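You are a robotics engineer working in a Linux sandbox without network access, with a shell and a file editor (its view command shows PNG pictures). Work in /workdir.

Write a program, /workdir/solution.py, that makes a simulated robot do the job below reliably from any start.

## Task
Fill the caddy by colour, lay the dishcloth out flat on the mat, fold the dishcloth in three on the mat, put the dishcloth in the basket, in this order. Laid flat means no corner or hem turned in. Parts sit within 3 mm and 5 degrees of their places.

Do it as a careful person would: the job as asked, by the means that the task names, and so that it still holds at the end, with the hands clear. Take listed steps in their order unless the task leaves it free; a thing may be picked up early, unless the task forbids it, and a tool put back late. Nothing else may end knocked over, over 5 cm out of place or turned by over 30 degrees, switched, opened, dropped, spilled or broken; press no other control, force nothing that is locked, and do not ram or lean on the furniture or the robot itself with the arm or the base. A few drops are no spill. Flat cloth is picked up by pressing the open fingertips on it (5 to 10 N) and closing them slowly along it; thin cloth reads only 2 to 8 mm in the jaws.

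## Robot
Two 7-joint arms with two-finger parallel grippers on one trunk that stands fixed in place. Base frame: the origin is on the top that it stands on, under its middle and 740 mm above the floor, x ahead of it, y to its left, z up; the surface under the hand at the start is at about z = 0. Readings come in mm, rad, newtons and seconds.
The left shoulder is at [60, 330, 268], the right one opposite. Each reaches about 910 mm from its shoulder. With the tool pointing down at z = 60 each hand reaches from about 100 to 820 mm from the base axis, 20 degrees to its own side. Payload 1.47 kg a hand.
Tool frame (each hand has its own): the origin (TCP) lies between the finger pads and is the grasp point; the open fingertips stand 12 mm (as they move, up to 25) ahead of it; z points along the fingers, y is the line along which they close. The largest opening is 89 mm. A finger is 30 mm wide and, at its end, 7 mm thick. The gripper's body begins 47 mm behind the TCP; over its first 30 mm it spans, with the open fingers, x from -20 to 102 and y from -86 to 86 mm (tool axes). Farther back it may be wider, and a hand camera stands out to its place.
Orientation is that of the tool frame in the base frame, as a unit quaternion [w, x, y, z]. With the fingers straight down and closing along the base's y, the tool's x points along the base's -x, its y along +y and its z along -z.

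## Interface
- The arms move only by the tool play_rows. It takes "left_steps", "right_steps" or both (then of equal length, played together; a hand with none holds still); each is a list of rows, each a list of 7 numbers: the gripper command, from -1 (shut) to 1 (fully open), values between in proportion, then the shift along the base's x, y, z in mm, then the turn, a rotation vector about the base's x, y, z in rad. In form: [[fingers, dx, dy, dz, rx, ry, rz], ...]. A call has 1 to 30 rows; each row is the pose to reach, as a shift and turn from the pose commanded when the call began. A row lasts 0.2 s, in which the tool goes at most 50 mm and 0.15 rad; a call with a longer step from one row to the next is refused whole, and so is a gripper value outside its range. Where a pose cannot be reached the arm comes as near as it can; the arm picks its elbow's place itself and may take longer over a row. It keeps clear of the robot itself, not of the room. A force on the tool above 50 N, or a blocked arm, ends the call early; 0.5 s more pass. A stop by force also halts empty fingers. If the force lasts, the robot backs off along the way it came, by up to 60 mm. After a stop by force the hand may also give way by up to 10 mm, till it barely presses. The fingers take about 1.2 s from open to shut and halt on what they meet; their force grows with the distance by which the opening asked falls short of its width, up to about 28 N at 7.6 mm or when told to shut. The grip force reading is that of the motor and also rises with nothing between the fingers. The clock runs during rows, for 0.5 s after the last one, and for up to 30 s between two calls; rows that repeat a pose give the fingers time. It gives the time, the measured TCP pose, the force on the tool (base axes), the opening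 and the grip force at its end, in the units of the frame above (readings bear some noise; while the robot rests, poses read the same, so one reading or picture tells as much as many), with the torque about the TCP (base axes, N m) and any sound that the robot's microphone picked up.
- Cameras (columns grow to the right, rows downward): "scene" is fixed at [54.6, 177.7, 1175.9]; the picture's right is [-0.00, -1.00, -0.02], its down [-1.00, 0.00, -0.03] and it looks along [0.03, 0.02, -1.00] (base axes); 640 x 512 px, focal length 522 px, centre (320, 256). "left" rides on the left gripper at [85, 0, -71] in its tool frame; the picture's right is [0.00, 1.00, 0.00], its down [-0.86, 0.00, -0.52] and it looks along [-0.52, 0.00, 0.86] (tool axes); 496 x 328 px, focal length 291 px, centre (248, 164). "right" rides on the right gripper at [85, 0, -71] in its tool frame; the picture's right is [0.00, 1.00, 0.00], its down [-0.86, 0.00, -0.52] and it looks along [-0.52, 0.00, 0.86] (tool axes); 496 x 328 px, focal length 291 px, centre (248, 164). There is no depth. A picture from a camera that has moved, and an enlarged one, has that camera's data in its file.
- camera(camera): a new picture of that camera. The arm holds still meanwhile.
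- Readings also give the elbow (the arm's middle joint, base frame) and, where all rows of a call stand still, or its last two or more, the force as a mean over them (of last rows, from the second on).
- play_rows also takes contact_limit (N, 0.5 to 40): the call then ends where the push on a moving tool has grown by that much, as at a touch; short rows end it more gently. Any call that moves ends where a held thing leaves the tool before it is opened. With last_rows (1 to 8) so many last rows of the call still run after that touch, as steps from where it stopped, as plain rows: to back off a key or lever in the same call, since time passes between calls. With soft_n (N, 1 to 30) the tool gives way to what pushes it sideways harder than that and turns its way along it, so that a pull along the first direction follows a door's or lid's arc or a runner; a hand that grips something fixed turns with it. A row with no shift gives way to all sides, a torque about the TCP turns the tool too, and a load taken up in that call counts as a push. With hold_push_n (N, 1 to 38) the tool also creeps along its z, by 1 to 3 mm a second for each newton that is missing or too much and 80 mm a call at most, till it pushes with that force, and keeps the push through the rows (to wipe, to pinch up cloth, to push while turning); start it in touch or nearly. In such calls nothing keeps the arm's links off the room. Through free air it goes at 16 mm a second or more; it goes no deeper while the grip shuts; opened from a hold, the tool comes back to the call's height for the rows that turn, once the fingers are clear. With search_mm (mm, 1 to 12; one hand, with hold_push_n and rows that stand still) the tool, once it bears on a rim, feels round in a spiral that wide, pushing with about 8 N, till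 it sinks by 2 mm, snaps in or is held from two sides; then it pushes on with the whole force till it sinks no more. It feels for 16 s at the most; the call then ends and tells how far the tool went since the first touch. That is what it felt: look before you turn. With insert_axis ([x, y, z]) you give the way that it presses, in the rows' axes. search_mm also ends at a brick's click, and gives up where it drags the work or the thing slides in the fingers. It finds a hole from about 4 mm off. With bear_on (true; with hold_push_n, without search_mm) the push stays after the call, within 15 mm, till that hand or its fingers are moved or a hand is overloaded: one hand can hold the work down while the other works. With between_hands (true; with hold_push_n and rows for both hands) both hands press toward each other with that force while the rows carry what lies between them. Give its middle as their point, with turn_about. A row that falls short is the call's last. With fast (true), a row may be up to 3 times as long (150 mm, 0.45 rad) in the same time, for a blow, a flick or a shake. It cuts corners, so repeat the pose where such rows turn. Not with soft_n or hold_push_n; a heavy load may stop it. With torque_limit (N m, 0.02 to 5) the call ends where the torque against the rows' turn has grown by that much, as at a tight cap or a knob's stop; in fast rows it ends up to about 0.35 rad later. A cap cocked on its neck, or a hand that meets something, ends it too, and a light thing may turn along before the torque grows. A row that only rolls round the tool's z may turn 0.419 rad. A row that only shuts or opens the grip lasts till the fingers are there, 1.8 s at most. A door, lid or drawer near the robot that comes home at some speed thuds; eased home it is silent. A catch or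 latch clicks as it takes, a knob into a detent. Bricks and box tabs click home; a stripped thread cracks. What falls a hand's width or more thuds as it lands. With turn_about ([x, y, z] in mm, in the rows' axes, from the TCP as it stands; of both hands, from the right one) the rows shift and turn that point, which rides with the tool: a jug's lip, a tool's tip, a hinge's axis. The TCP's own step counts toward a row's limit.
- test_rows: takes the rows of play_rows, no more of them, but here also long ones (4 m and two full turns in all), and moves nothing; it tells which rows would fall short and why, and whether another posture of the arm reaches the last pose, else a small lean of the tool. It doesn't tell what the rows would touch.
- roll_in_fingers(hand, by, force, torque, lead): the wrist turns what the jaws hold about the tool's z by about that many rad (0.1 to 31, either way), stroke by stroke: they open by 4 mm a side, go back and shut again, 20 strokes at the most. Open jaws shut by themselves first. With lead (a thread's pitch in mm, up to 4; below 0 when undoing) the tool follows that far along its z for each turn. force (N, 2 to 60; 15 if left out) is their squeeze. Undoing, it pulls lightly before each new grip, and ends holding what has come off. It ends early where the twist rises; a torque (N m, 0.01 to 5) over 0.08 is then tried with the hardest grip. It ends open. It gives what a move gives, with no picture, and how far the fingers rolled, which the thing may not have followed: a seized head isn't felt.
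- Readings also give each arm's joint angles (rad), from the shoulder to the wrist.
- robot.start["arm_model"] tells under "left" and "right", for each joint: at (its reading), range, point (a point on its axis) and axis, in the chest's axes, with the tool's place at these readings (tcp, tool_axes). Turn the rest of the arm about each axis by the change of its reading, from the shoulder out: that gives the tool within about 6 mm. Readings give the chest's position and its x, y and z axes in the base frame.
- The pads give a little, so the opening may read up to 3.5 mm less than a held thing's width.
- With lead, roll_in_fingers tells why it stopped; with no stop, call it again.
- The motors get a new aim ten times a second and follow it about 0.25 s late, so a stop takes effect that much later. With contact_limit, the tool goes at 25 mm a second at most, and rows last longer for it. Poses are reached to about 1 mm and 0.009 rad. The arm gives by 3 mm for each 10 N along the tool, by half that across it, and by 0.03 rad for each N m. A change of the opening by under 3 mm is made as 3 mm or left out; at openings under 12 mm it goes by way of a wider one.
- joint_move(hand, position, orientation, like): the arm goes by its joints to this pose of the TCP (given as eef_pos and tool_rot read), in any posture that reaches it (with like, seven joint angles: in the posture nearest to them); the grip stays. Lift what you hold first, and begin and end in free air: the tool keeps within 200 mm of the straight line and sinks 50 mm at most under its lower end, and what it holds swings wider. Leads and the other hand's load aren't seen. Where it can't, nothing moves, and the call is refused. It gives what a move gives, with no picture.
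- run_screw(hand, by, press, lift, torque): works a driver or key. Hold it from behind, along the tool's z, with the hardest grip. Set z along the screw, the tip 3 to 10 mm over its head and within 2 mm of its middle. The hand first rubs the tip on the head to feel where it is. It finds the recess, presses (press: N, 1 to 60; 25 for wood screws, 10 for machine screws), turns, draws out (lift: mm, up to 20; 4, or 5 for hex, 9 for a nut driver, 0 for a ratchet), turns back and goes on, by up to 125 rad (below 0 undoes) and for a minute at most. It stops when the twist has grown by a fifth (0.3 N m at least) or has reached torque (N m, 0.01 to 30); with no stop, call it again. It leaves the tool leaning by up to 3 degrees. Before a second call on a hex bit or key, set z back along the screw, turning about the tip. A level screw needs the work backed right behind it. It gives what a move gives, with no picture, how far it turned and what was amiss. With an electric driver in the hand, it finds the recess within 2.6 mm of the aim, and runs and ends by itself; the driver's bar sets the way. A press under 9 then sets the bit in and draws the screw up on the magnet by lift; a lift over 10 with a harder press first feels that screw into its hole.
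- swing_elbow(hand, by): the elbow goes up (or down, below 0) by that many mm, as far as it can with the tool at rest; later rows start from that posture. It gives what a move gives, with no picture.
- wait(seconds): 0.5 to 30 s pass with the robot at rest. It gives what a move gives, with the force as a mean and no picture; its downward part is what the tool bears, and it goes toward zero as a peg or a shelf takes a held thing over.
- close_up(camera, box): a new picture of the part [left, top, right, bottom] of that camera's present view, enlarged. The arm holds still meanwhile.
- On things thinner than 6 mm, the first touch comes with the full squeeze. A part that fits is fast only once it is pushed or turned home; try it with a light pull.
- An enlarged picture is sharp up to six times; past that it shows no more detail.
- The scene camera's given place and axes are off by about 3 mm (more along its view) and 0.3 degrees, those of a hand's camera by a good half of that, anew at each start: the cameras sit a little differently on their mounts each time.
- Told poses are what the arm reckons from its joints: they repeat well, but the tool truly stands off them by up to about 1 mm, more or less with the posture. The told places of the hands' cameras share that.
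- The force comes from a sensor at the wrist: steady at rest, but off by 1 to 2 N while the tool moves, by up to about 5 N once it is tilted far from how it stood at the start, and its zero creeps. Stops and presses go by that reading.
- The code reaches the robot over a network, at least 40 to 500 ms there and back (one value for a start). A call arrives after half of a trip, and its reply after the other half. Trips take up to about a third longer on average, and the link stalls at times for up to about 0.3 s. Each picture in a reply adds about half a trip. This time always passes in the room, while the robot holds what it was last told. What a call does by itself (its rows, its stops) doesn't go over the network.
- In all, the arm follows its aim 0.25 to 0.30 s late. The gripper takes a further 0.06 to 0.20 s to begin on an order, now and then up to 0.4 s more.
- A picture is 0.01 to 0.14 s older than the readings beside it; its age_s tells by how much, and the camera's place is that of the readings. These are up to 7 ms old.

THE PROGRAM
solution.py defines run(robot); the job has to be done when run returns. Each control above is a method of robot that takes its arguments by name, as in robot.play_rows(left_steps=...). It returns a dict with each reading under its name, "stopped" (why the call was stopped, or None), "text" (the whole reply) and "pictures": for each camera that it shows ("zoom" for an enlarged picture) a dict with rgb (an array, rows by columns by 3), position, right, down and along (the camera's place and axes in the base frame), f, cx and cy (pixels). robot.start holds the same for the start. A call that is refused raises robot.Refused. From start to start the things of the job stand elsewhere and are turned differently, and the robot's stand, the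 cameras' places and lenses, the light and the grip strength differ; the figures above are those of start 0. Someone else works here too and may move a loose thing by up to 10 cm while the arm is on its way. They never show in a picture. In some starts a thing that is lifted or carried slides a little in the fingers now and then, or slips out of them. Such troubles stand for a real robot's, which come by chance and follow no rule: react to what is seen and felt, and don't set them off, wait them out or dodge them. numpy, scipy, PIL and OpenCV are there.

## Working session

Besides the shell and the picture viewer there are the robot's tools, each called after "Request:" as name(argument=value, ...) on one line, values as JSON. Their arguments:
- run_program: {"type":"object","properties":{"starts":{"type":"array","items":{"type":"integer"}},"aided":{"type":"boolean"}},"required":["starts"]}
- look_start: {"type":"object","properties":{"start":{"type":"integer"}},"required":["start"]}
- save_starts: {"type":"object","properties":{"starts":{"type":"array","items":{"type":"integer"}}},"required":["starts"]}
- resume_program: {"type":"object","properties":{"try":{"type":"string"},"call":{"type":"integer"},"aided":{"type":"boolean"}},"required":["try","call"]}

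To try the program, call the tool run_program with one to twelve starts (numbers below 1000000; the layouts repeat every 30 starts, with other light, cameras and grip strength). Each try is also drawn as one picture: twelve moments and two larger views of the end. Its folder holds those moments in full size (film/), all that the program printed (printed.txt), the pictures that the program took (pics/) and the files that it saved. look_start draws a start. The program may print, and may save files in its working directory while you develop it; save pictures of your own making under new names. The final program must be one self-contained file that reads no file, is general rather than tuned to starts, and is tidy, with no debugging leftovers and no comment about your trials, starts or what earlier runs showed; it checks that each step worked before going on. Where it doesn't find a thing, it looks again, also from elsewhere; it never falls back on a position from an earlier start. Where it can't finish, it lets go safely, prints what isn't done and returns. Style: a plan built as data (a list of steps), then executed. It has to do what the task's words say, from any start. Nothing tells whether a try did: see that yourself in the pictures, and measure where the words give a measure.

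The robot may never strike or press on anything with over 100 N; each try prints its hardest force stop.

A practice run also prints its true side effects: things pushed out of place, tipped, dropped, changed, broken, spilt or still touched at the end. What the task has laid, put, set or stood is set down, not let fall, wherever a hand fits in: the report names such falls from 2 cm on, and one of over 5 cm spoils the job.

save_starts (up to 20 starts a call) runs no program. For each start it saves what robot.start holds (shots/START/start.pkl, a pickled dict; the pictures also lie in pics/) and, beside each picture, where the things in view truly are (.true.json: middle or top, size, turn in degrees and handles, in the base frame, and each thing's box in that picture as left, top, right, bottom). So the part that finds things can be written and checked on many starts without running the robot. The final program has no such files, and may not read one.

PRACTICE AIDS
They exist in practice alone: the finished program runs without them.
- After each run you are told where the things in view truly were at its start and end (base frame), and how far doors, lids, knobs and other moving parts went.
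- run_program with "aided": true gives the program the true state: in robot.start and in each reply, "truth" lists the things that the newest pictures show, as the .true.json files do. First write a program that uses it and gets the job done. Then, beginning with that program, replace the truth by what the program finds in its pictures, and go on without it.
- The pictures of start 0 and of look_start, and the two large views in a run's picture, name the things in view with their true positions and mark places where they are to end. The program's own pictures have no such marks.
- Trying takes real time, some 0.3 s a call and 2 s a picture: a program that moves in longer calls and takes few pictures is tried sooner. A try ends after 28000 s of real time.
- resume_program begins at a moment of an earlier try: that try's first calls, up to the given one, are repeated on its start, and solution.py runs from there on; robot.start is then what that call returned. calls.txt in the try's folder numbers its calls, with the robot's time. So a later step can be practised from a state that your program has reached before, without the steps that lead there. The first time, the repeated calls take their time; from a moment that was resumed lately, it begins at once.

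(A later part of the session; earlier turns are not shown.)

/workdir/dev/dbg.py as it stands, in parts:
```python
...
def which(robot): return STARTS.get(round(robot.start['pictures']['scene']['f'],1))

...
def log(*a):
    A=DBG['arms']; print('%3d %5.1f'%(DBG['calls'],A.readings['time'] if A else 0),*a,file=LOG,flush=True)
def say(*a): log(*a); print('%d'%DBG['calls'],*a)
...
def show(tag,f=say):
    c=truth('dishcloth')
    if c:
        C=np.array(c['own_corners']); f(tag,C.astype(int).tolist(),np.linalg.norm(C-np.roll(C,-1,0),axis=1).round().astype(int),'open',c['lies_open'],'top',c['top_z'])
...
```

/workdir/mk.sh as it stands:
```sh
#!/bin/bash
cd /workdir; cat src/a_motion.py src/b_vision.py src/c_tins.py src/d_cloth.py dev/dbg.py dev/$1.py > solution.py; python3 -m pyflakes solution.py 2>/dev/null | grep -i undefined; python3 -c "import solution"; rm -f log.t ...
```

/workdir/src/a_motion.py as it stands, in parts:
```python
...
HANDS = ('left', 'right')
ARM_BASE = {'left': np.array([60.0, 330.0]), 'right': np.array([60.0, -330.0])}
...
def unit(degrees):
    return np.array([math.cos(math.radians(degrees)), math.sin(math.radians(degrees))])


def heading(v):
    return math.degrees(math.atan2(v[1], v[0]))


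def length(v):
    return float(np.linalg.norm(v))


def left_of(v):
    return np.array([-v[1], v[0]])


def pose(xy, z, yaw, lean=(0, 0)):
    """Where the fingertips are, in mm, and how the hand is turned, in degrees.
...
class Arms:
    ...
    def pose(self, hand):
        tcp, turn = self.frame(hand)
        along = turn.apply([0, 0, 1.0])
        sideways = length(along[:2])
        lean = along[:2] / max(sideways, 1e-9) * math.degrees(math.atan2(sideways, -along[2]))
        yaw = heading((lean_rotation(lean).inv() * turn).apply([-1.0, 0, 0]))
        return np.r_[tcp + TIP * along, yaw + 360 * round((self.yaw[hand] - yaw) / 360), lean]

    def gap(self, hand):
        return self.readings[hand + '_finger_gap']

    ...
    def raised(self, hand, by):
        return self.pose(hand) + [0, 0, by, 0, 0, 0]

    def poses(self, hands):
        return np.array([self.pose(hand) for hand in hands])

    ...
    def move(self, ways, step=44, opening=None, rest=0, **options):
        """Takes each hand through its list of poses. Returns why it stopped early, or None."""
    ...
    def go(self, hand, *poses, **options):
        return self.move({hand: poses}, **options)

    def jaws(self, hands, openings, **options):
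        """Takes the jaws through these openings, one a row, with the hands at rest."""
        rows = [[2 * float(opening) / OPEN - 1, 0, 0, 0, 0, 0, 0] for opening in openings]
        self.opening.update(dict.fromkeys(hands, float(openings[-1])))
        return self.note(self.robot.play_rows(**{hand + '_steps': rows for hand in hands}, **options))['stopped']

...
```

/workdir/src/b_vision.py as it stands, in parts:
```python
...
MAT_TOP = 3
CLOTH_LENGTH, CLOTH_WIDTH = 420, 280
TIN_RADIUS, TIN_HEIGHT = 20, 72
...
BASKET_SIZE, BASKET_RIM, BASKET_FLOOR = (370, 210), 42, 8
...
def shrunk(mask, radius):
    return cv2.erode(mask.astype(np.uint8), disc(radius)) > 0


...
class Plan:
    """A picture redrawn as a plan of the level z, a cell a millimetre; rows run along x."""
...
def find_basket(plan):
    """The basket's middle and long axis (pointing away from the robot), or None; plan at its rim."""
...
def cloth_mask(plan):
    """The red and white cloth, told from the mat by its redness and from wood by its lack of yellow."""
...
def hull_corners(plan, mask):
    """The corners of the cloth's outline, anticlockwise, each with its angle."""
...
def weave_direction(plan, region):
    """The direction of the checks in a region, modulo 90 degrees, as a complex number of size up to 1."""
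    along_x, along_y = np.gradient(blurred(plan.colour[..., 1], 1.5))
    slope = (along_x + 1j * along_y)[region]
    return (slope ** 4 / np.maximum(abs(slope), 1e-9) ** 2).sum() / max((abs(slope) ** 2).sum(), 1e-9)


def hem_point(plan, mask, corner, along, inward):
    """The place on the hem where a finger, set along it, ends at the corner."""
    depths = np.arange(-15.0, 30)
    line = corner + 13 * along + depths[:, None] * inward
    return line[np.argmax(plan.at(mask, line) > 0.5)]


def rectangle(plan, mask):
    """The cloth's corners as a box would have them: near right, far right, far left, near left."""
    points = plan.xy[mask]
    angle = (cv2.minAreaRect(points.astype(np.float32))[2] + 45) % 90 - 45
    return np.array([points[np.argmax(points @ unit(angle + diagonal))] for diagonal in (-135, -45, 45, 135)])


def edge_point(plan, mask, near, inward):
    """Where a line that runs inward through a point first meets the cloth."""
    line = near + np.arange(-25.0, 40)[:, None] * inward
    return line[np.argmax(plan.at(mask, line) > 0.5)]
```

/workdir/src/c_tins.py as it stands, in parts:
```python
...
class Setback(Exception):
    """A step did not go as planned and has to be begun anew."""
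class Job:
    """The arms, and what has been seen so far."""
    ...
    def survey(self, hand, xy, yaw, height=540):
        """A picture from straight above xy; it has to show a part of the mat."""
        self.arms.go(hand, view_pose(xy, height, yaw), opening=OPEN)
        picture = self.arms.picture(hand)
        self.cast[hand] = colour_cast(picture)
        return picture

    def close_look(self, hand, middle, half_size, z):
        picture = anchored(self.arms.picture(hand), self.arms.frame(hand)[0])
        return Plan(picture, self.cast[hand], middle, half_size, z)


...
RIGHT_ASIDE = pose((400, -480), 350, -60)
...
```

View /workdir/dev/t.png

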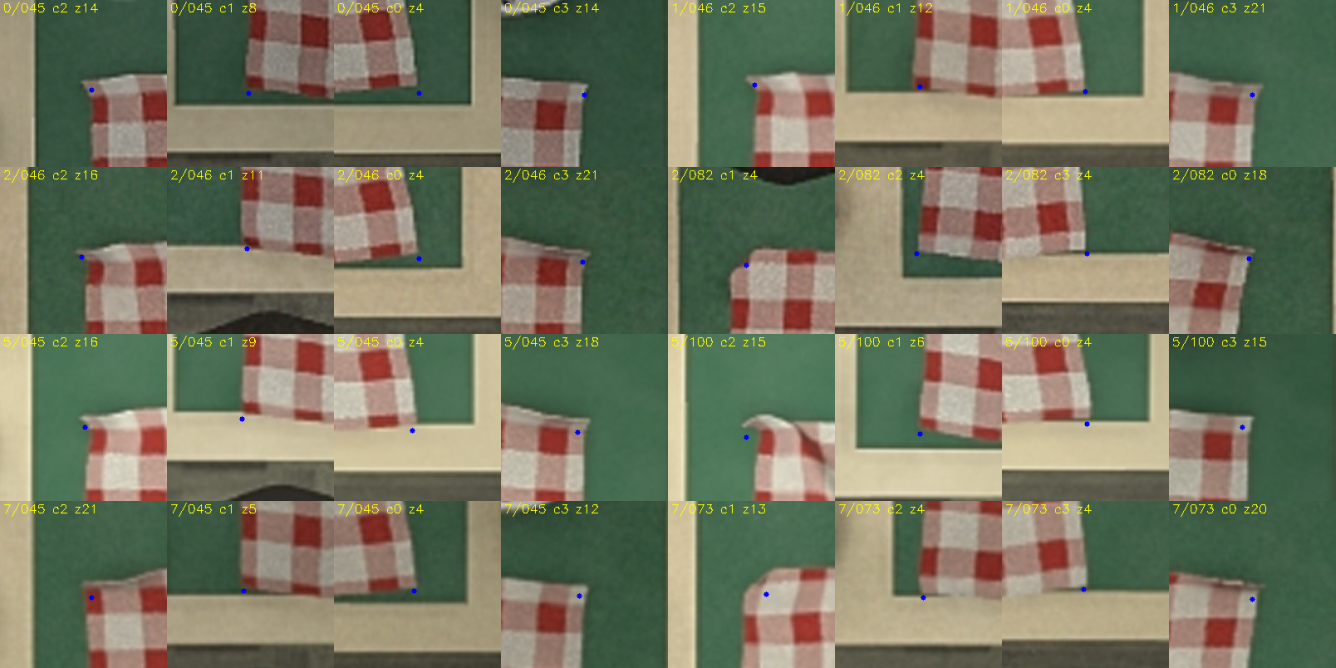

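```bash
cd /workdir; sed -i 's/CLOTH_LENGTH, CLOTH_WIDTH = 420, 280/CLOTH_LENGTH, CLOTH_WIDTH = 420, 300/' src/b_vision.py
python3 - <<'EOF'
s=open('src/b_vision.py').read()
a=s.index("def hem_point"); b=s.index("def rectangle")
s=s[:a]+s[b:]
s+='''

def extents(plan, mask):
    """The cloth's usual size from near to far and from side to side, and how much of that box it fills."""
    points = plan.xy[mask]
    angle = (cv2.minAreaRect(points.astype(np.float32))[2] + 45) % 90 - 45
    u, v = points @ unit(angle), points @ unit(angle + 90)
    across = lambda a, b: np.array([np.ptp(a[abs(b - level) < 2]) for level in np.linspace(b.min(), b.max(), 15)[1:-1]])
    return across(u, v), across(v, u)
'''
open('src/b_vision.py','w').write(s)
EOF
cat > src/d_cloth.py <<'EOF'


# ---------------------------------------------------------------- the dishcloth

BASKET_VIEWS = [(230, 590), (300, 540), (200, 650)]
MAT_VIEWS = [(320, 180), (330, 260), (330, 100)]
LEFT_ASIDE = pose((380, 560), 220, -140)
PINCH_FORCE = 7
LAYER = 1.1


def layers_held(arms, hand):
    """A pinch takes each layer double."""
    return round(arms.gap(hand) / (2 * LAYER)) if arms.opening[hand] == 0 else 0


def pinch(arms, poses, opening):
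    """Presses the open fingertips on the cloth at these poses, closes them along it and lifts it a little."""
    hands = list(poses)
    arms.move({hand: [p + [0, 0, 55, 0, 0, 0]] for hand, p in poses.items()}, opening=opening)
    arms.move({hand: [p + [0, 0, 8, 0, 0, 0]] for hand, p in poses.items()}, contact_limit=4)
    arms.jaws(hands, [opening] * 4, hold_push_n=PINCH_FORCE)
    arms.jaws(hands, np.linspace(opening, 0, 8)[1:], hold_push_n=PINCH_FORCE)
    arms.move({hand: [arms.raised(hand, 12)] for hand in hands}, rest=3)
    arms.move({hand: [arms.raised(hand, 6)] for hand in hands})


def let_go(arms, hands, opening=30):
    arms.jaws(hands, [opening / 2, opening])
    arms.move({hand: [arms.raised(hand, 110)] for hand in hands})


def survey_basket(job):
    """The basket's middle and long axis, and a plan of its floor."""
    for xy in BASKET_VIEWS:
        picture = job.survey('left', xy, 0, 520)
        found = find_basket(Plan(picture, job.cast['left'], (230, 590), (330, 260), BASKET_RIM))
        if found:
            return *found, Plan(picture, job.cast['left'], found[0] - [0, 100], (260, 300), BASKET_FLOOR + 5)
    raise Setback('the basket is not in sight')


def survey_mat(job, view=0):
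    job.arms.go('left', LEFT_ASIDE)
    picture = job.survey('right', MAT_VIEWS[view], -90)
    return Plan(picture, job.cast['right'], (300, 180), (280, 380), MAT_TOP + 2)


def hem_direction(plan, mask, corner, roughly):
    near = shrunk(mask, 4) & (np.linalg.norm(plan.xy - corner, axis=2) < 75)
    return roughly + (math.degrees(np.angle(weave_direction(plan, near))) / 4 - roughly + 45) % 90 - 45


def pinch_corner(job, hand, corner, direction, turn, floor=MAT_TOP, outside=8):
    """Pinches a hem, which runs anticlockwise in this direction, at its start (right hand) or end (left hand)."""
    arms = job.arms
    side = 1 if hand == 'right' else -1
    depth = 38
    for _ in range(4):
        inward = unit(direction + 90 - 45 * side)
        arms.go(hand, pose(corner + 25 * inward, 150, direction + turn), opening=depth + outside)
        plan = job.close_look(hand, corner, 150, floor + 2)
        mask = cloth_mask(plan)
        if not mask.any():
            break
        expected, corner = corner, plan.xy[mask][np.argmin(plan.xy[mask] @ inward)]
        direction = hem_direction(plan, mask, corner, direction)
        log('corner', expected, corner, direction) #DEV
        if length(corner - expected) > 50:
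            continue
        inward = unit(direction + 90)
        hem = edge_point(plan, mask, corner + 13 * side * unit(direction), inward)
        pinch(arms, {hand: pose(hem + (depth - outside) / 2 * inward, floor + 3, direction + turn)}, depth + outside)
        if layers_held(arms, hand):
            return
        say('missed', hand) #DEV
        let_go(arms, [hand])
        depth += 5
    raise Setback('a corner of the cloth could not be pinched')


def take_out(job, high=70):
    """Draws the cloth out of the basket by a corner and along the mat."""
    arms = job.arms
    middle, axis, plan = survey_basket(job)
    cloth = plan.xy[cloth_mask(plan)]
    corner = cloth[np.argmax(cloth @ (axis - left_of(axis)))]
    pinch_corner(job, 'left', corner, heading(axis), 0, BASKET_FLOOR, 4)
    start, goal = arms.pose('left'), job.mat[0] + [105, 0]
    way = (goal - start[:2]) / length(goal - start[:2])
    arms.go('left', pose(start[:2], 85, start[3]), pose(start[:2] + 300 * way, high, -40), pose(goal - 60 * way, 45, -80),
            pose(goal, 8, -80), step=35)
    let_go(arms, ['left'])


def far_hem(plan, mask):
    """The right and the left corner of the hem that faces away from the robot."""
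    corners = [point for point, angle in hull_corners(plan, mask) if angle < 135]
    return max(zip(corners, corners[1:] + corners[:1]), key=lambda pair: pair[1][1] - pair[0][1])


def grip_far_hem(job, plan):
    arms = job.arms
    right, left = far_hem(plan, cloth_mask(plan))
    pinch_corner(job, 'right', right, heading(left - right), -180)
    if length(left - ARM_BASE['left']) < 290:
        goal = np.array([job.mat[1][0] + 80, job.mat[0][1]])
        arms.go('right', arms.raised('right', 40), pose(goal, 60, heading(left - goal) - 180), step=25)
        right, left = goal, goal + (left - goal) * min(1, (length(left - right) + 40) / length(left - goal))
    pinch_corner(job, 'left', left, heading(left - right), -360)


def spread(job):
    """Hangs the cloth by the corners of a hem beyond the table's edge and draws it back on to the mat."""
    arms = job.arms
    edge, middle = job.mat[1][0], job.mat[:, 1].mean() - 10

    def carry(*stations):
        ways = {hand: [pose((edge + x, middle + side * span / 2), z, yaw) for x, z in stations]
                for hand, side, yaw in (('left', 1, -270), ('right', -1, -90))}
        arms.move(ways, step=30)

    span = length(arms.pose('left')[:2] - arms.pose('right')[:2]) - 10
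    arms.move({hand: [arms.raised(hand, 60)] for hand in HANDS}, step=30)
    carry((-20, 330))
    arms.go('right', arms.pose('right') - [0, 520 - span, 0, 0, 0, 0], step=5, contact_limit=2)
    span = arms.pose('left')[1] - arms.pose('right')[1] - 8
    log('span', span) #DEV
    carry((70, 320), (70, 150), (0, 60), (-140, 45), (-273, 24))
    let_go(arms, HANDS, 60)


def is_flat(plan):
    mask = cloth_mask(plan)
    if mask.sum() < 0.93 * CLOTH_LENGTH * CLOTH_WIDTH:
        return False
    widths, lengths = extents(plan, mask)
    return widths.min() > 0.93 * CLOTH_WIDTH and lengths.min() > 0.94 * CLOTH_LENGTH


def fold(job, plan, opening=50, height=60, short=10):
    """Pinches a ridge two thirds along the cloth and lays it on the right end; the last third trails on top."""
    arms, mask = job.arms, cloth_mask(plan)
    near_right, far_right, far_left, near_left = rectangle(plan, mask)
    along = unit(heading(near_left + far_left - near_right - far_right))
    out, yaw = -left_of(along), heading(along) - 270
    right, left = (np.mean([edge_point(plan, mask, p, inward) for p in np.linspace(near, far, 5)[1:-1]], axis=0)
                   for near, far, inward in ((near_right, far_right, along), (near_left, far_left, -along)))
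    reach = (left - right) @ along * 2 / 3
    grips = {hand: edge_point(plan, mask, right + reach * along + CLOTH_WIDTH / 2 * side * out, -side * out) - 20 * side * out
             for hand, side in (('left', 1), ('right', -1))}
    arms.go('right', pose(grips['right'] - 120 * along, 200, yaw), opening=opening)
    arms.move({hand: [pose(grip, 130, yaw)] for hand, grip in grips.items()}, opening=opening)
    for wider in (0, 6, 12):
        empty = {hand: pose(grip, MAT_TOP + 3, yaw) for hand, grip in grips.items() if not layers_held(arms, hand)}
        if empty:
            pinch(arms, empty, opening + wider)
            say('ridge', opening + wider, arms.gap('left'), arms.gap('right')) #DEV
    way = reach - opening / 2 - short
    if all(layers_held(arms, hand) for hand in HANDS):
        arms.move({hand: [pose(grip - by * along, z, yaw) for by, z in ((60, height), (way - 60, height), (way, 14))]
                   for hand, grip in grips.items()}, step=15)
    let_go(arms, HANDS)
    arms.go('right', pose(grips['right'] - 400 * along + 100 * out, 250, -150))


def put_in_basket(job, plan, depth=38, outside=8, tilt=4):
    """Takes all layers at the near end of the folded cloth, lets it hang, and lays it down along the basket."""
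    arms, mask = job.arms, cloth_mask(plan)
    near_right, far_right, far_left, near_left = rectangle(plan, mask)
    out = unit(heading(far_right + far_left - near_right - near_left))
    end, yaw = (near_right + near_left) / 2, heading(out) - 270
    arms.go('right', pose((400, -300), 350, -90))
    middle, axis, _ = survey_basket(job)
    arms.go('left', pose((400, 300), 250, -180))
    for _ in range(3):
        arms.go('left', pose(end + 25 * out, 150, yaw), opening=depth + outside)
        plan = job.close_look('left', end, 150, MAT_TOP + 4)
        end = edge_point(plan, cloth_mask(plan), end, out)
        pinch(arms, {'left': pose(end + (depth - outside) / 2 * out, MAT_TOP + 6, yaw, tilt * out)}, depth + outside)
        say('packet', (depth, outside, tilt), arms.gap('left')) #DEV
        if layers_held(arms, 'left') >= 3:
            break
        let_go(arms, ['left'])
        depth += 6
    else:
        raise Setback('the folded cloth could not be pinched through')
    arms.picture('left')
    arms.go('left', pose(end + 50 * out, 120, yaw), pose(end + 200 * out, 340, yaw), step=25)
    arms.picture('left'); show('hang') #DEV
    yaw = heading(axis) - 270
    arms.go('left', pose((380, 400), 370, yaw), pose(middle - 130 * axis, 370, yaw), step=25)
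    arms.picture('left')
    arms.go('left', *(pose(middle + x * axis, z, yaw) for x, z in ((-130, 270), (-100, 235), (90, 60), (125, 25))), step=15)
    let_go(arms, ['left'])
EOF
cat > dev/x3.py <<'EOF'
def dims(plan):
    m=cloth_mask(plan); a,b=extents(plan,m); return [int(q) for q in (a.min(),np.median(a),a.max(),b.min(),np.median(b),b.max())],round(m.sum()/126000,2)
@guarded
def run(robot):
    job=Job(robot); job.mat=np.array([[93,-66],[466,426.]]); v=which(robot); arms=job.arms
    arms.go('right',RIGHT_ASIDE)
    take_out(job,[70,200][v%2])
    plan=survey_mat(job); show('out')
    for k in range(3):
        grip_far_hem(job,plan); spread(job)
        plan=survey_mat(job); say('laid',dims(plan))
        if is_flat(plan): break
    else: return
    fold(job,plan,[46,56][v//2%2])
    plan=survey_mat(job); show('folded'); say(dims(plan))
    put_in_basket(job,plan,*[(38,8,4),(38,8,0),(56,-8,0)][v%3])
    plan=survey_basket(job)[2]; say(dims(plan))
EOF
./mk.sh x3
```

```text
(no output)
```

Request:
run_program(starts=[0,1,2,3,4,5], aided=true)

```text
start 0: the program ran to its end; ended at 209 s after 89 calls; force stops 0; side effects: none; picture: runs/030_start0/film.png
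truly, at the start (base frame, mm): mint tin middle [223.0, -126.0, 36.0], turned 129.0 degrees; assam tin middle [440.0, -123.0, 36.0], turned 40.0 degrees; rooibos tin middle [100.0, -140.0, 36.0], turned 160.0 degrees; camomile tin middle [358.0, -137.0, 36.0], turned 84.0 degrees; jasmine tin middle [293.0, -125.0, 36.0], turned 100.0 degrees; dishcloth middle [304.0, 585.0, 23.0], its own corners [[164.0, 529.0, 9.0], [412.0, 515.0, 13.0], [444.0, 644.0, 9.0], [193.0, 675.0, 9.0]], 32% lying open; mat top [280.0, 180.0, 3.0], turned 90.0 degrees; cloth basket top [278.0, 593.0, 8.0], turned 80.0 degrees; basket middle [278.0, 593.0, 21.0], turned 80.0 degrees; tea caddy middle [295.0, -225.0, 14.0], turned 90.0 degrees
truly, at the end (base frame, mm): mint tin middle [223.0, -126.0, 36.0], turned 129.0 degrees; assam tin middle [440.0, -123.0, 36.0], turned 40.0 degrees; rooibos tin middle [100.0, -140.0, 36.0], turned 160.0 degrees; camomile tin middle [358.0, -137.0, 36.0], turned 84.0 degrees; jasmine tin middle [293.0, -125.0, 36.0], turned 100.0 degrees; dishcloth middle [188.0, 581.0, 32.0], its own corners [[153.0, 610.0, 9.0], [243.0, 440.0, 1.0], [137.0, 626.0, 9.0], [175.0, 713.0, 47.0]], 27% lying open; mat top [280.0, 180.0, 3.0], turned 90.0 degrees; cloth basket top [279.0, 577.0, 8.0], turned 80.0 degrees; tea caddy middle [295.0, -225.0, 14.0], turned 90.0 degrees; basket middle [279.0, 577.0, 21.0], turned 80.0 degrees
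17 out [[238, 331, 5], [201, -74, 11], [357, 140, 4], [233, 412, 4]] [407 265 299  81] open 0.46 top 42.0
45 laid ([292, 297, 301, 408, 414, 419], np.float64(0.98))
48 STOP stopped in row 2 (left hand): the arm was blocked (arm near the other arm); the commanded pose is now the meas
49 STOP stopped in row 2 (left hand): the arm was blocked (arm near the other arm); the commanded pose is now the meas
53 ridge 46 0.0 0.0
58 SHORT right [ 171.7  236.4   16.4 -179.    -0.1    0.3] [ 170.1  231.7    8.6 -178.9   -0.1   -0.5]
59 STOP stopped in row 1 (left hand): the arm was blocked (upper arm on the other arm); the commanded pose is now the 
59 ridge 52 2.4 2.4
66 folded [[452, 134, 10], [458, -9, 5], [168, -24, 6], [167, 106, 30]] [143 290 132 287] open 0.36 top 30.0
66 ([192, 303, 306, 133, 143, 154], np.float64(0.35))
78 packet (38, 8, 4) 10.1
81 hang [[388, 104, 65], [449, -2, 5], [347, -8, 43], [340, 111, 332]] [136 109 313 271] open 0.15 top 353.0
82 WALL left -10 [ 173.9  590.6  370.4 -280.    -2.8   -8.2]
82 STOP stopped in row 28 (left hand): the arm was blocked (upper arm on something outside); the commanded pose is now
84 WALL left -15 [ 172.4  592.   359.3 -279.9   -2.8   -7.5]
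84 STOP stopped in row 3 (left hand): the arm was blocked (upper arm on something outside); the commanded pose is now 
85 WALL left -14 [ 172.3  592.   359.8 -280.    -2.9   -7.5]
89 ([46, 148, 177, 86, 197, 277], np.float64(0.27))

start 1: the program ran to its end; ended at 64 s after 28 calls; force stops 0; side effects: dishcloth is still touched; picture: runs/030_start1/film.png
truly, at the start (base frame, mm): mint tin middle [225.0, -135.0, 36.0], turned 129.0 degrees; assam tin middle [433.0, -124.0, 36.0], turned 53.0 degrees; rooibos tin middle [91.0, -122.0, 36.0], turned 154.0 degrees; camomile tin middle [355.0, -127.0, 36.0], turned 84.0 degrees; jasmine tin middle [290.0, -114.0, 36.0], turned 96.0 degrees; dishcloth middle [280.0, 585.0, 23.0], its own corners [[148.0, 512.0, 9.0], [396.0, 528.0, 13.0], [411.0, 660.0, 9.0], [159.0, 660.0, 9.0]], 32% lying open; mat top [280.0, 180.0, 3.0], turned 90.0 degrees; cloth basket top [254.0, 589.0, 8.0], turned 87.0 degrees; basket middle [254.0, 589.0, 21.0], turned 87.0 degrees; tea caddy middle [295.0, -225.0, 14.0], turned 90.0 degrees
truly, at the end (base frame, mm): mint tin middle [225.0, -135.0, 36.0], turned 129.0 degrees; assam tin middle [433.0, -124.0, 36.0], turned 53.0 degrees; rooibos tin middle [91.0, -122.0, 36.0], turned 154.0 degrees; camomile tin middle [355.0, -127.0, 36.0], turned 84.0 degrees; jasmine tin middle [290.0, -114.0, 36.0], turned 96.0 degrees; dishcloth middle [385.0, 74.0, 22.0], its own corners [[264.0, 186.0, 4.0], [555.0, -68.0, 24.0], [422.0, 74.0, 4.0], [270.0, 281.0, 4.0]], 44% lying open; mat top [280.0, 180.0, 3.0], turned 90.0 degrees; cloth basket top [254.0, 589.0, 8.0], turned 87.0 degrees; basket middle [254.0, 589.0, 21.0], turned 87.0 degrees; tea caddy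 middle [295.0, -225.0, 14.0], turned 90.0 degrees
17 out [[240, 335, 4], [196, -72, 4], [300, 130, 4], [317, 382, 4]] [409 227 253  90] open 0.52 top 36.0
EXC Setback('a corner of the cloth could not be pinched') [('run', 975), ('grip_far_hem', 811), ('pinch_corner', 780)]

start 2: the program ran to its end; ended at 236 s after 94 calls; force stops 0; side effects: none; picture: runs/030_start2/film.png
truly, at the start (base frame, mm): mint tin middle [222.0, -125.0, 36.0], turned 125.0 degrees; assam tin middle [437.0, -134.0, 36.0], turned 47.0 degrees; rooibos tin middle [99.0, -135.0, 36.0], turned 158.0 degrees; camomile tin middle [365.0, -145.0, 36.0], turned 90.0 degrees; jasmine tin middle [291.0, -129.0, 36.0], turned 105.0 degrees; dishcloth middle [264.0, 593.0, 23.0], its own corners [[139.0, 510.0, 9.0], [384.0, 547.0, 13.0], [388.0, 680.0, 9.0], [137.0, 658.0, 9.0]], 32% lying open; cloth basket top [237.0, 595.0, 8.0], turned 92.0 degrees; basket middle [237.0, 595.0, 21.0], turned 92.0 degrees; tea caddy middle [295.0, -225.0, 14.0], turned 90.0 degrees
truly, at the end (base frame, mm): mint tin middle [222.0, -125.0, 36.0], turned 125.0 degrees; assam tin middle [437.0, -134.0, 36.0], turned 47.0 degrees; rooibos tin middle [99.0, -135.0, 36.0], turned 158.0 degrees; camomile tin middle [365.0, -145.0, 36.0], turned 90.0 degrees; jasmine tin middle [291.0, -129.0, 36.0], turned 105.0 degrees; dishcloth middle [287.0, 60.0, 10.0], its own corners [[407.0, 146.0, 4.0], [454.0, 7.0, 4.0], [164.0, -13.0, 4.0], [158.0, 133.0, 11.0]], 36% lying open; mat top [280.0, 180.0, 3.0], turned 90.0 degrees; cloth basket top [237.0, 595.0, 8.0], turned 92.0 degrees; tea caddy middle [295.0, -225.0, 14.0], turned 90.0 degrees
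17 out [[234, 343, 4], [191, -65, 4], [390, 55, 4], [205, 404, 4]] [410 232 395  68] open 0.6 top 40.0
45 laid ([291, 295, 299, 408, 412, 419], np.float64(0.97))
53 ridge 56 2.3 2.3
60 folded [[469, 135, 4], [457, 1, 4], [164, -13, 5], [180, 136, 26]] [135 293 151 290] open 0.37 top 26.0
60 ([293, 307, 311, 144, 147, 150], np.float64(0.36))
72 packet (56, -8, 0) 4.0
82 packet (62, -8, 0) 4.0
92 packet (68, -8, 0) 4.0
EXC Setback('the folded cloth could not be pinched through') [('run', 962), ('run', 981), ('put_in_basket', 888)]

start 3: the program ran to its end; ended at 223 s after 92 calls; force stops 0; side effects: none; picture: runs/030_start3/film.png
truly, at the start (base frame, mm): mint tin middle [222.0, -125.0, 36.0], turned 125.0 degrees; assam tin middle [451.0, -119.0, 36.0], turned 44.0 degrees; rooibos tin middle [102.0, -137.0, 36.0], turned 159.0 degrees; camomile tin middle [365.0, -124.0, 36.0], turned 72.0 degrees; jasmine tin middle [294.0, -116.0, 36.0], turned 90.0 degrees; dishcloth middle [298.0, 605.0, 23.0], its own corners [[174.0, 520.0, 9.0], [419.0, 561.0, 13.0], [421.0, 694.0, 9.0], [170.0, 668.0, 9.0]], 32% lying open; mat top [280.0, 180.0, 3.0], turned 90.0 degrees; cloth basket top [271.0, 607.0, 8.0], turned 93.0 degrees; basket middle [271.0, 607.0, 21.0], turned 93.0 degrees; tea caddy middle [295.0, -225.0, 14.0], turned 90.0 degrees
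truly, at the end (base frame, mm): mint tin middle [223.0, -125.0, 36.0], turned 126.0 degrees; assam tin middle [451.0, -119.0, 36.0], turned 44.0 degrees; rooibos tin middle [102.0, -137.0, 36.0], turned 159.0 degrees; camomile tin middle [365.0, -124.0, 36.0], turned 72.0 degrees; jasmine tin middle [294.0, -116.0, 36.0], turned 90.0 degrees; dishcloth middle [304.0, 139.0, 6.0], its own corners [[451.0, 351.0, 4.0], [428.0, -53.0, 15.0], [240.0, 54.0, 16.0], [202.0, 331.0, 8.0]], 82% lying open; mat top [280.0, 180.0, 3.0], turned 90.0 degrees; basket middle [271.0, 607.0, 21.0], turned 93.0 degrees
17 out [[259, 334, 4], [201, -69, 4], [305, 146, 4], [299, 399, 4]] [407 239 253  76] open 0.5 top 37.0
42 laid ([203, 293, 401, 47, 283, 296], np.float64(0.68))
67 laid ([109, 251, 271, 252, 350, 404], np.float64(0.72))
92 laid ([220, 265, 277, 336, 378, 406], np.float64(0.8))

start 4: the program ran to its end; ended at 73 s after 28 calls; force stops 0; side effects: dishcloth is still touched; picture: runs/030_start4/film.png
truly, at the start (base frame, mm): mint tin middle [225.0, -129.0, 36.0], turned 122.0 degrees; assam tin middle [441.0, -131.0, 36.0], turned 35.0 degrees; rooibos tin middle [132.0, -139.0, 36.0], turned 164.0 degrees; camomile tin middle [373.0, -130.0, 36.0], turned 74.0 degrees; jasmine tin middle [311.0, -120.0, 36.0], turned 96.0 degrees; dishcloth middle [286.0, 562.0, 23.0], its own corners [[160.0, 481.0, 9.0], [406.0, 513.0, 13.0], [412.0, 646.0, 9.0], [161.0, 629.0, 9.0]], 32% lying open; mat top [280.0, 180.0, 3.0], turned 90.0 degrees; cloth basket top [260.0, 565.0, 8.0], turned 91.0 degrees; basket middle [260.0, 565.0, 21.0], turned 91.0 degrees; tea caddy middle [295.0, -225.0, 14.0], turned 90.0 degrees
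truly, at the end (base frame, mm): mint tin middle [200.0, -146.0, 36.0], turned 126.0 degrees; assam tin middle [441.0, -131.0, 36.0], turned 35.0 degrees; rooibos tin middle [132.0, -139.0, 36.0], turned 164.0 degrees; camomile tin middle [373.0, -130.0, 36.0], turned 74.0 degrees; jasmine tin middle [311.0, -120.0, 36.0], turned 96.0 degrees; dishcloth middle [392.0, 69.0, 23.0], its own corners [[251.0, 182.0, 4.0], [553.0, -79.0, 60.0], [390.0, 9.0, 4.0], [262.0, 253.0, 4.0]], 36% lying open; mat top [280.0, 180.0, 3.0], turned 90.0 degrees; cloth basket top [260.0, 564.0, 8.0], turned 91.0 degrees; basket middle [260.0, 564.0, 21.0], turned 91.0 degrees; tea caddy middle [295.0, -225.0, 14.0], turned 90.0 degrees
17 out [[239, 333, 4], [196, -71, 4], [349, 97, 4], [266, 384, 4]] [406 227 299  58] open 0.52 top 44.0
EXC Setback('a corner of the cloth could not be pinched') [('run', 975), ('grip_far_hem', 811), ('pinch_corner', 780)]

start 5: the program ran to its end; ended at 69 s after 28 calls; force stops 0; side effects: dishcloth is still touched; picture: runs/030_start5/film.png
truly, at the start (base frame, mm): mint tin middle [222.0, -122.0, 36.0], turned 128.0 degrees; assam tin middle [435.0, -123.0, 36.0], turned 44.0 degrees; rooibos tin middle [113.0, -135.0, 36.0], turned 165.0 degrees; camomile tin middle [361.0, -123.0, 36.0], turned 69.0 degrees; jasmine tin middle [288.0, -120.0, 36.0], turned 89.0 degrees; dishcloth middle [225.0, 587.0, 23.0], its own corners [[100.0, 503.0, 9.0], [345.0, 540.0, 13.0], [349.0, 674.0, 9.0], [98.0, 652.0, 9.0]], 32% lying open; mat top [280.0, 180.0, 3.0], turned 90.0 degrees; cloth basket top [198.0, 589.0, 8.0], turned 92.0 degrees; basket middle [198.0, 589.0, 21.0], turned 92.0 degrees; tea caddy middle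 [295.0, -225.0, 14.0], turned 90.0 degrees
truly, at the end (base frame, mm): mint tin middle [222.0, -122.0, 36.0], turned 128.0 degrees; assam tin middle [435.0, -123.0, 36.0], turned 44.0 degrees; rooibos tin middle [113.0, -135.0, 36.0], turned 165.0 degrees; camomile tin middle [361.0, -123.0, 36.0], turned 69.0 degrees; jasmine tin middle [288.0, -120.0, 36.0], turned 89.0 degrees; dishcloth middle [374.0, 64.0, 20.0], its own corners [[234.0, 156.0, 4.0], [554.0, -80.0, 66.0], [410.0, 71.0, 4.0], [227.0, 252.0, 4.0]], 46% lying open; mat top [280.0, 180.0, 3.0], turned 90.0 degrees; cloth basket top [198.0, 589.0, 8.0], turned 92.0 degrees; basket middle [198.0, 589.0, 21.0], turned 92.0 degrees; tea caddy middle [295.0, -225.0, 14.0], turned 90.0 degrees
17 out [[194, 337, 4], [195, -74, 4], [261, 148, 4], [271, 393, 4]] [411 232 245  95] open 0.51 top 38.0
EXC Setback('a corner of the cloth could not be pinched') [('run', 975), ('grip_far_hem', 811), ('pinch_corner', 780)]
```

```bash
cd /workdir; ls; ls src dev runs | head -150; wc -l src/*; cat mk.sh
```

```text
dev
mk.sh
pics
runs
shots
solution.py
src
start0
dev:
c0.py
col.py
col2.py
dbg.py
e1.py
e10.py
e2.py
e3.py
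e4.py
e5.py
e6.py
e7.py
e8.py
e9.py
g1.py
kin.py
lib0.py
lib1.py
m0.png
m1.png
m2.png
mont.py
r1.py
r2.py
sp1.py
t.png
tc1.py
tc2.py
tc3.py
tile.py
ts1.py
ts2.py
ts3.py
ts4.py
tv.py
tv2.py
tv3.py
tv4.py
tv5.py
tv6.py
tv7.py
tv8.py
tv9.py
vis.py
wall.py
x1.py
x2.py
x3.py

runs:
003_start0
004_start0
005_start0
006_start0
006_start1
006_start3
006_start5
007_start1
007_start3
008_start0
008_start1
008_start3
008_start5
009_start0
010_start0
010_start1
010_start2
010_start3
010_start4
010_start5
010_start6
010_start7
011_start0
011_start1
011_start10
011_start19
012_start0
012_start10
012_start22
012_start26
012_start5
012_start6
013_start26
014_start26
015_start26
016_start26
017_start12
017_start14
017_start19
017_start2
017_start23
017_start24
017_start7
017_start9
018_start12
019_start12
020_start12
021_start1
021_start2
021_start3
021_start4
021_start5
021_start6
022_start5
022_start6
023_start6
024_start6
025_start10
025_start12
025_start13
025_start14
025_start19
025_start7
025_start8
025_start9
026_start0
026_start1
027_start0
027_start1
027_start2
028_start0
028_start1
028_start2
028_start3
028_start4
028_start5
028_start6
028_start7
029_start5
030_start0
030_start1
030_start2
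030_start3
030_start4
030_start5

src:
a_motion.py
b_vision.py
c_tins.py
d_cloth.py
  199 src/a_motion.py
  300 src/b_vision.py
  202 src/c_tins.py
  195 src/d_cloth.py
  896 total
#!/bin/bash
cd /workdir; cat src/a_motion.py src/b_vision.py src/c_tins.py src/d_cloth.py dev/dbg.py dev/$1.py > solution.py; python3 -m pyflakes solution.py 2>/dev/null | grep -i undefined; python3 -c "import solution"; rm -f log.txt
```

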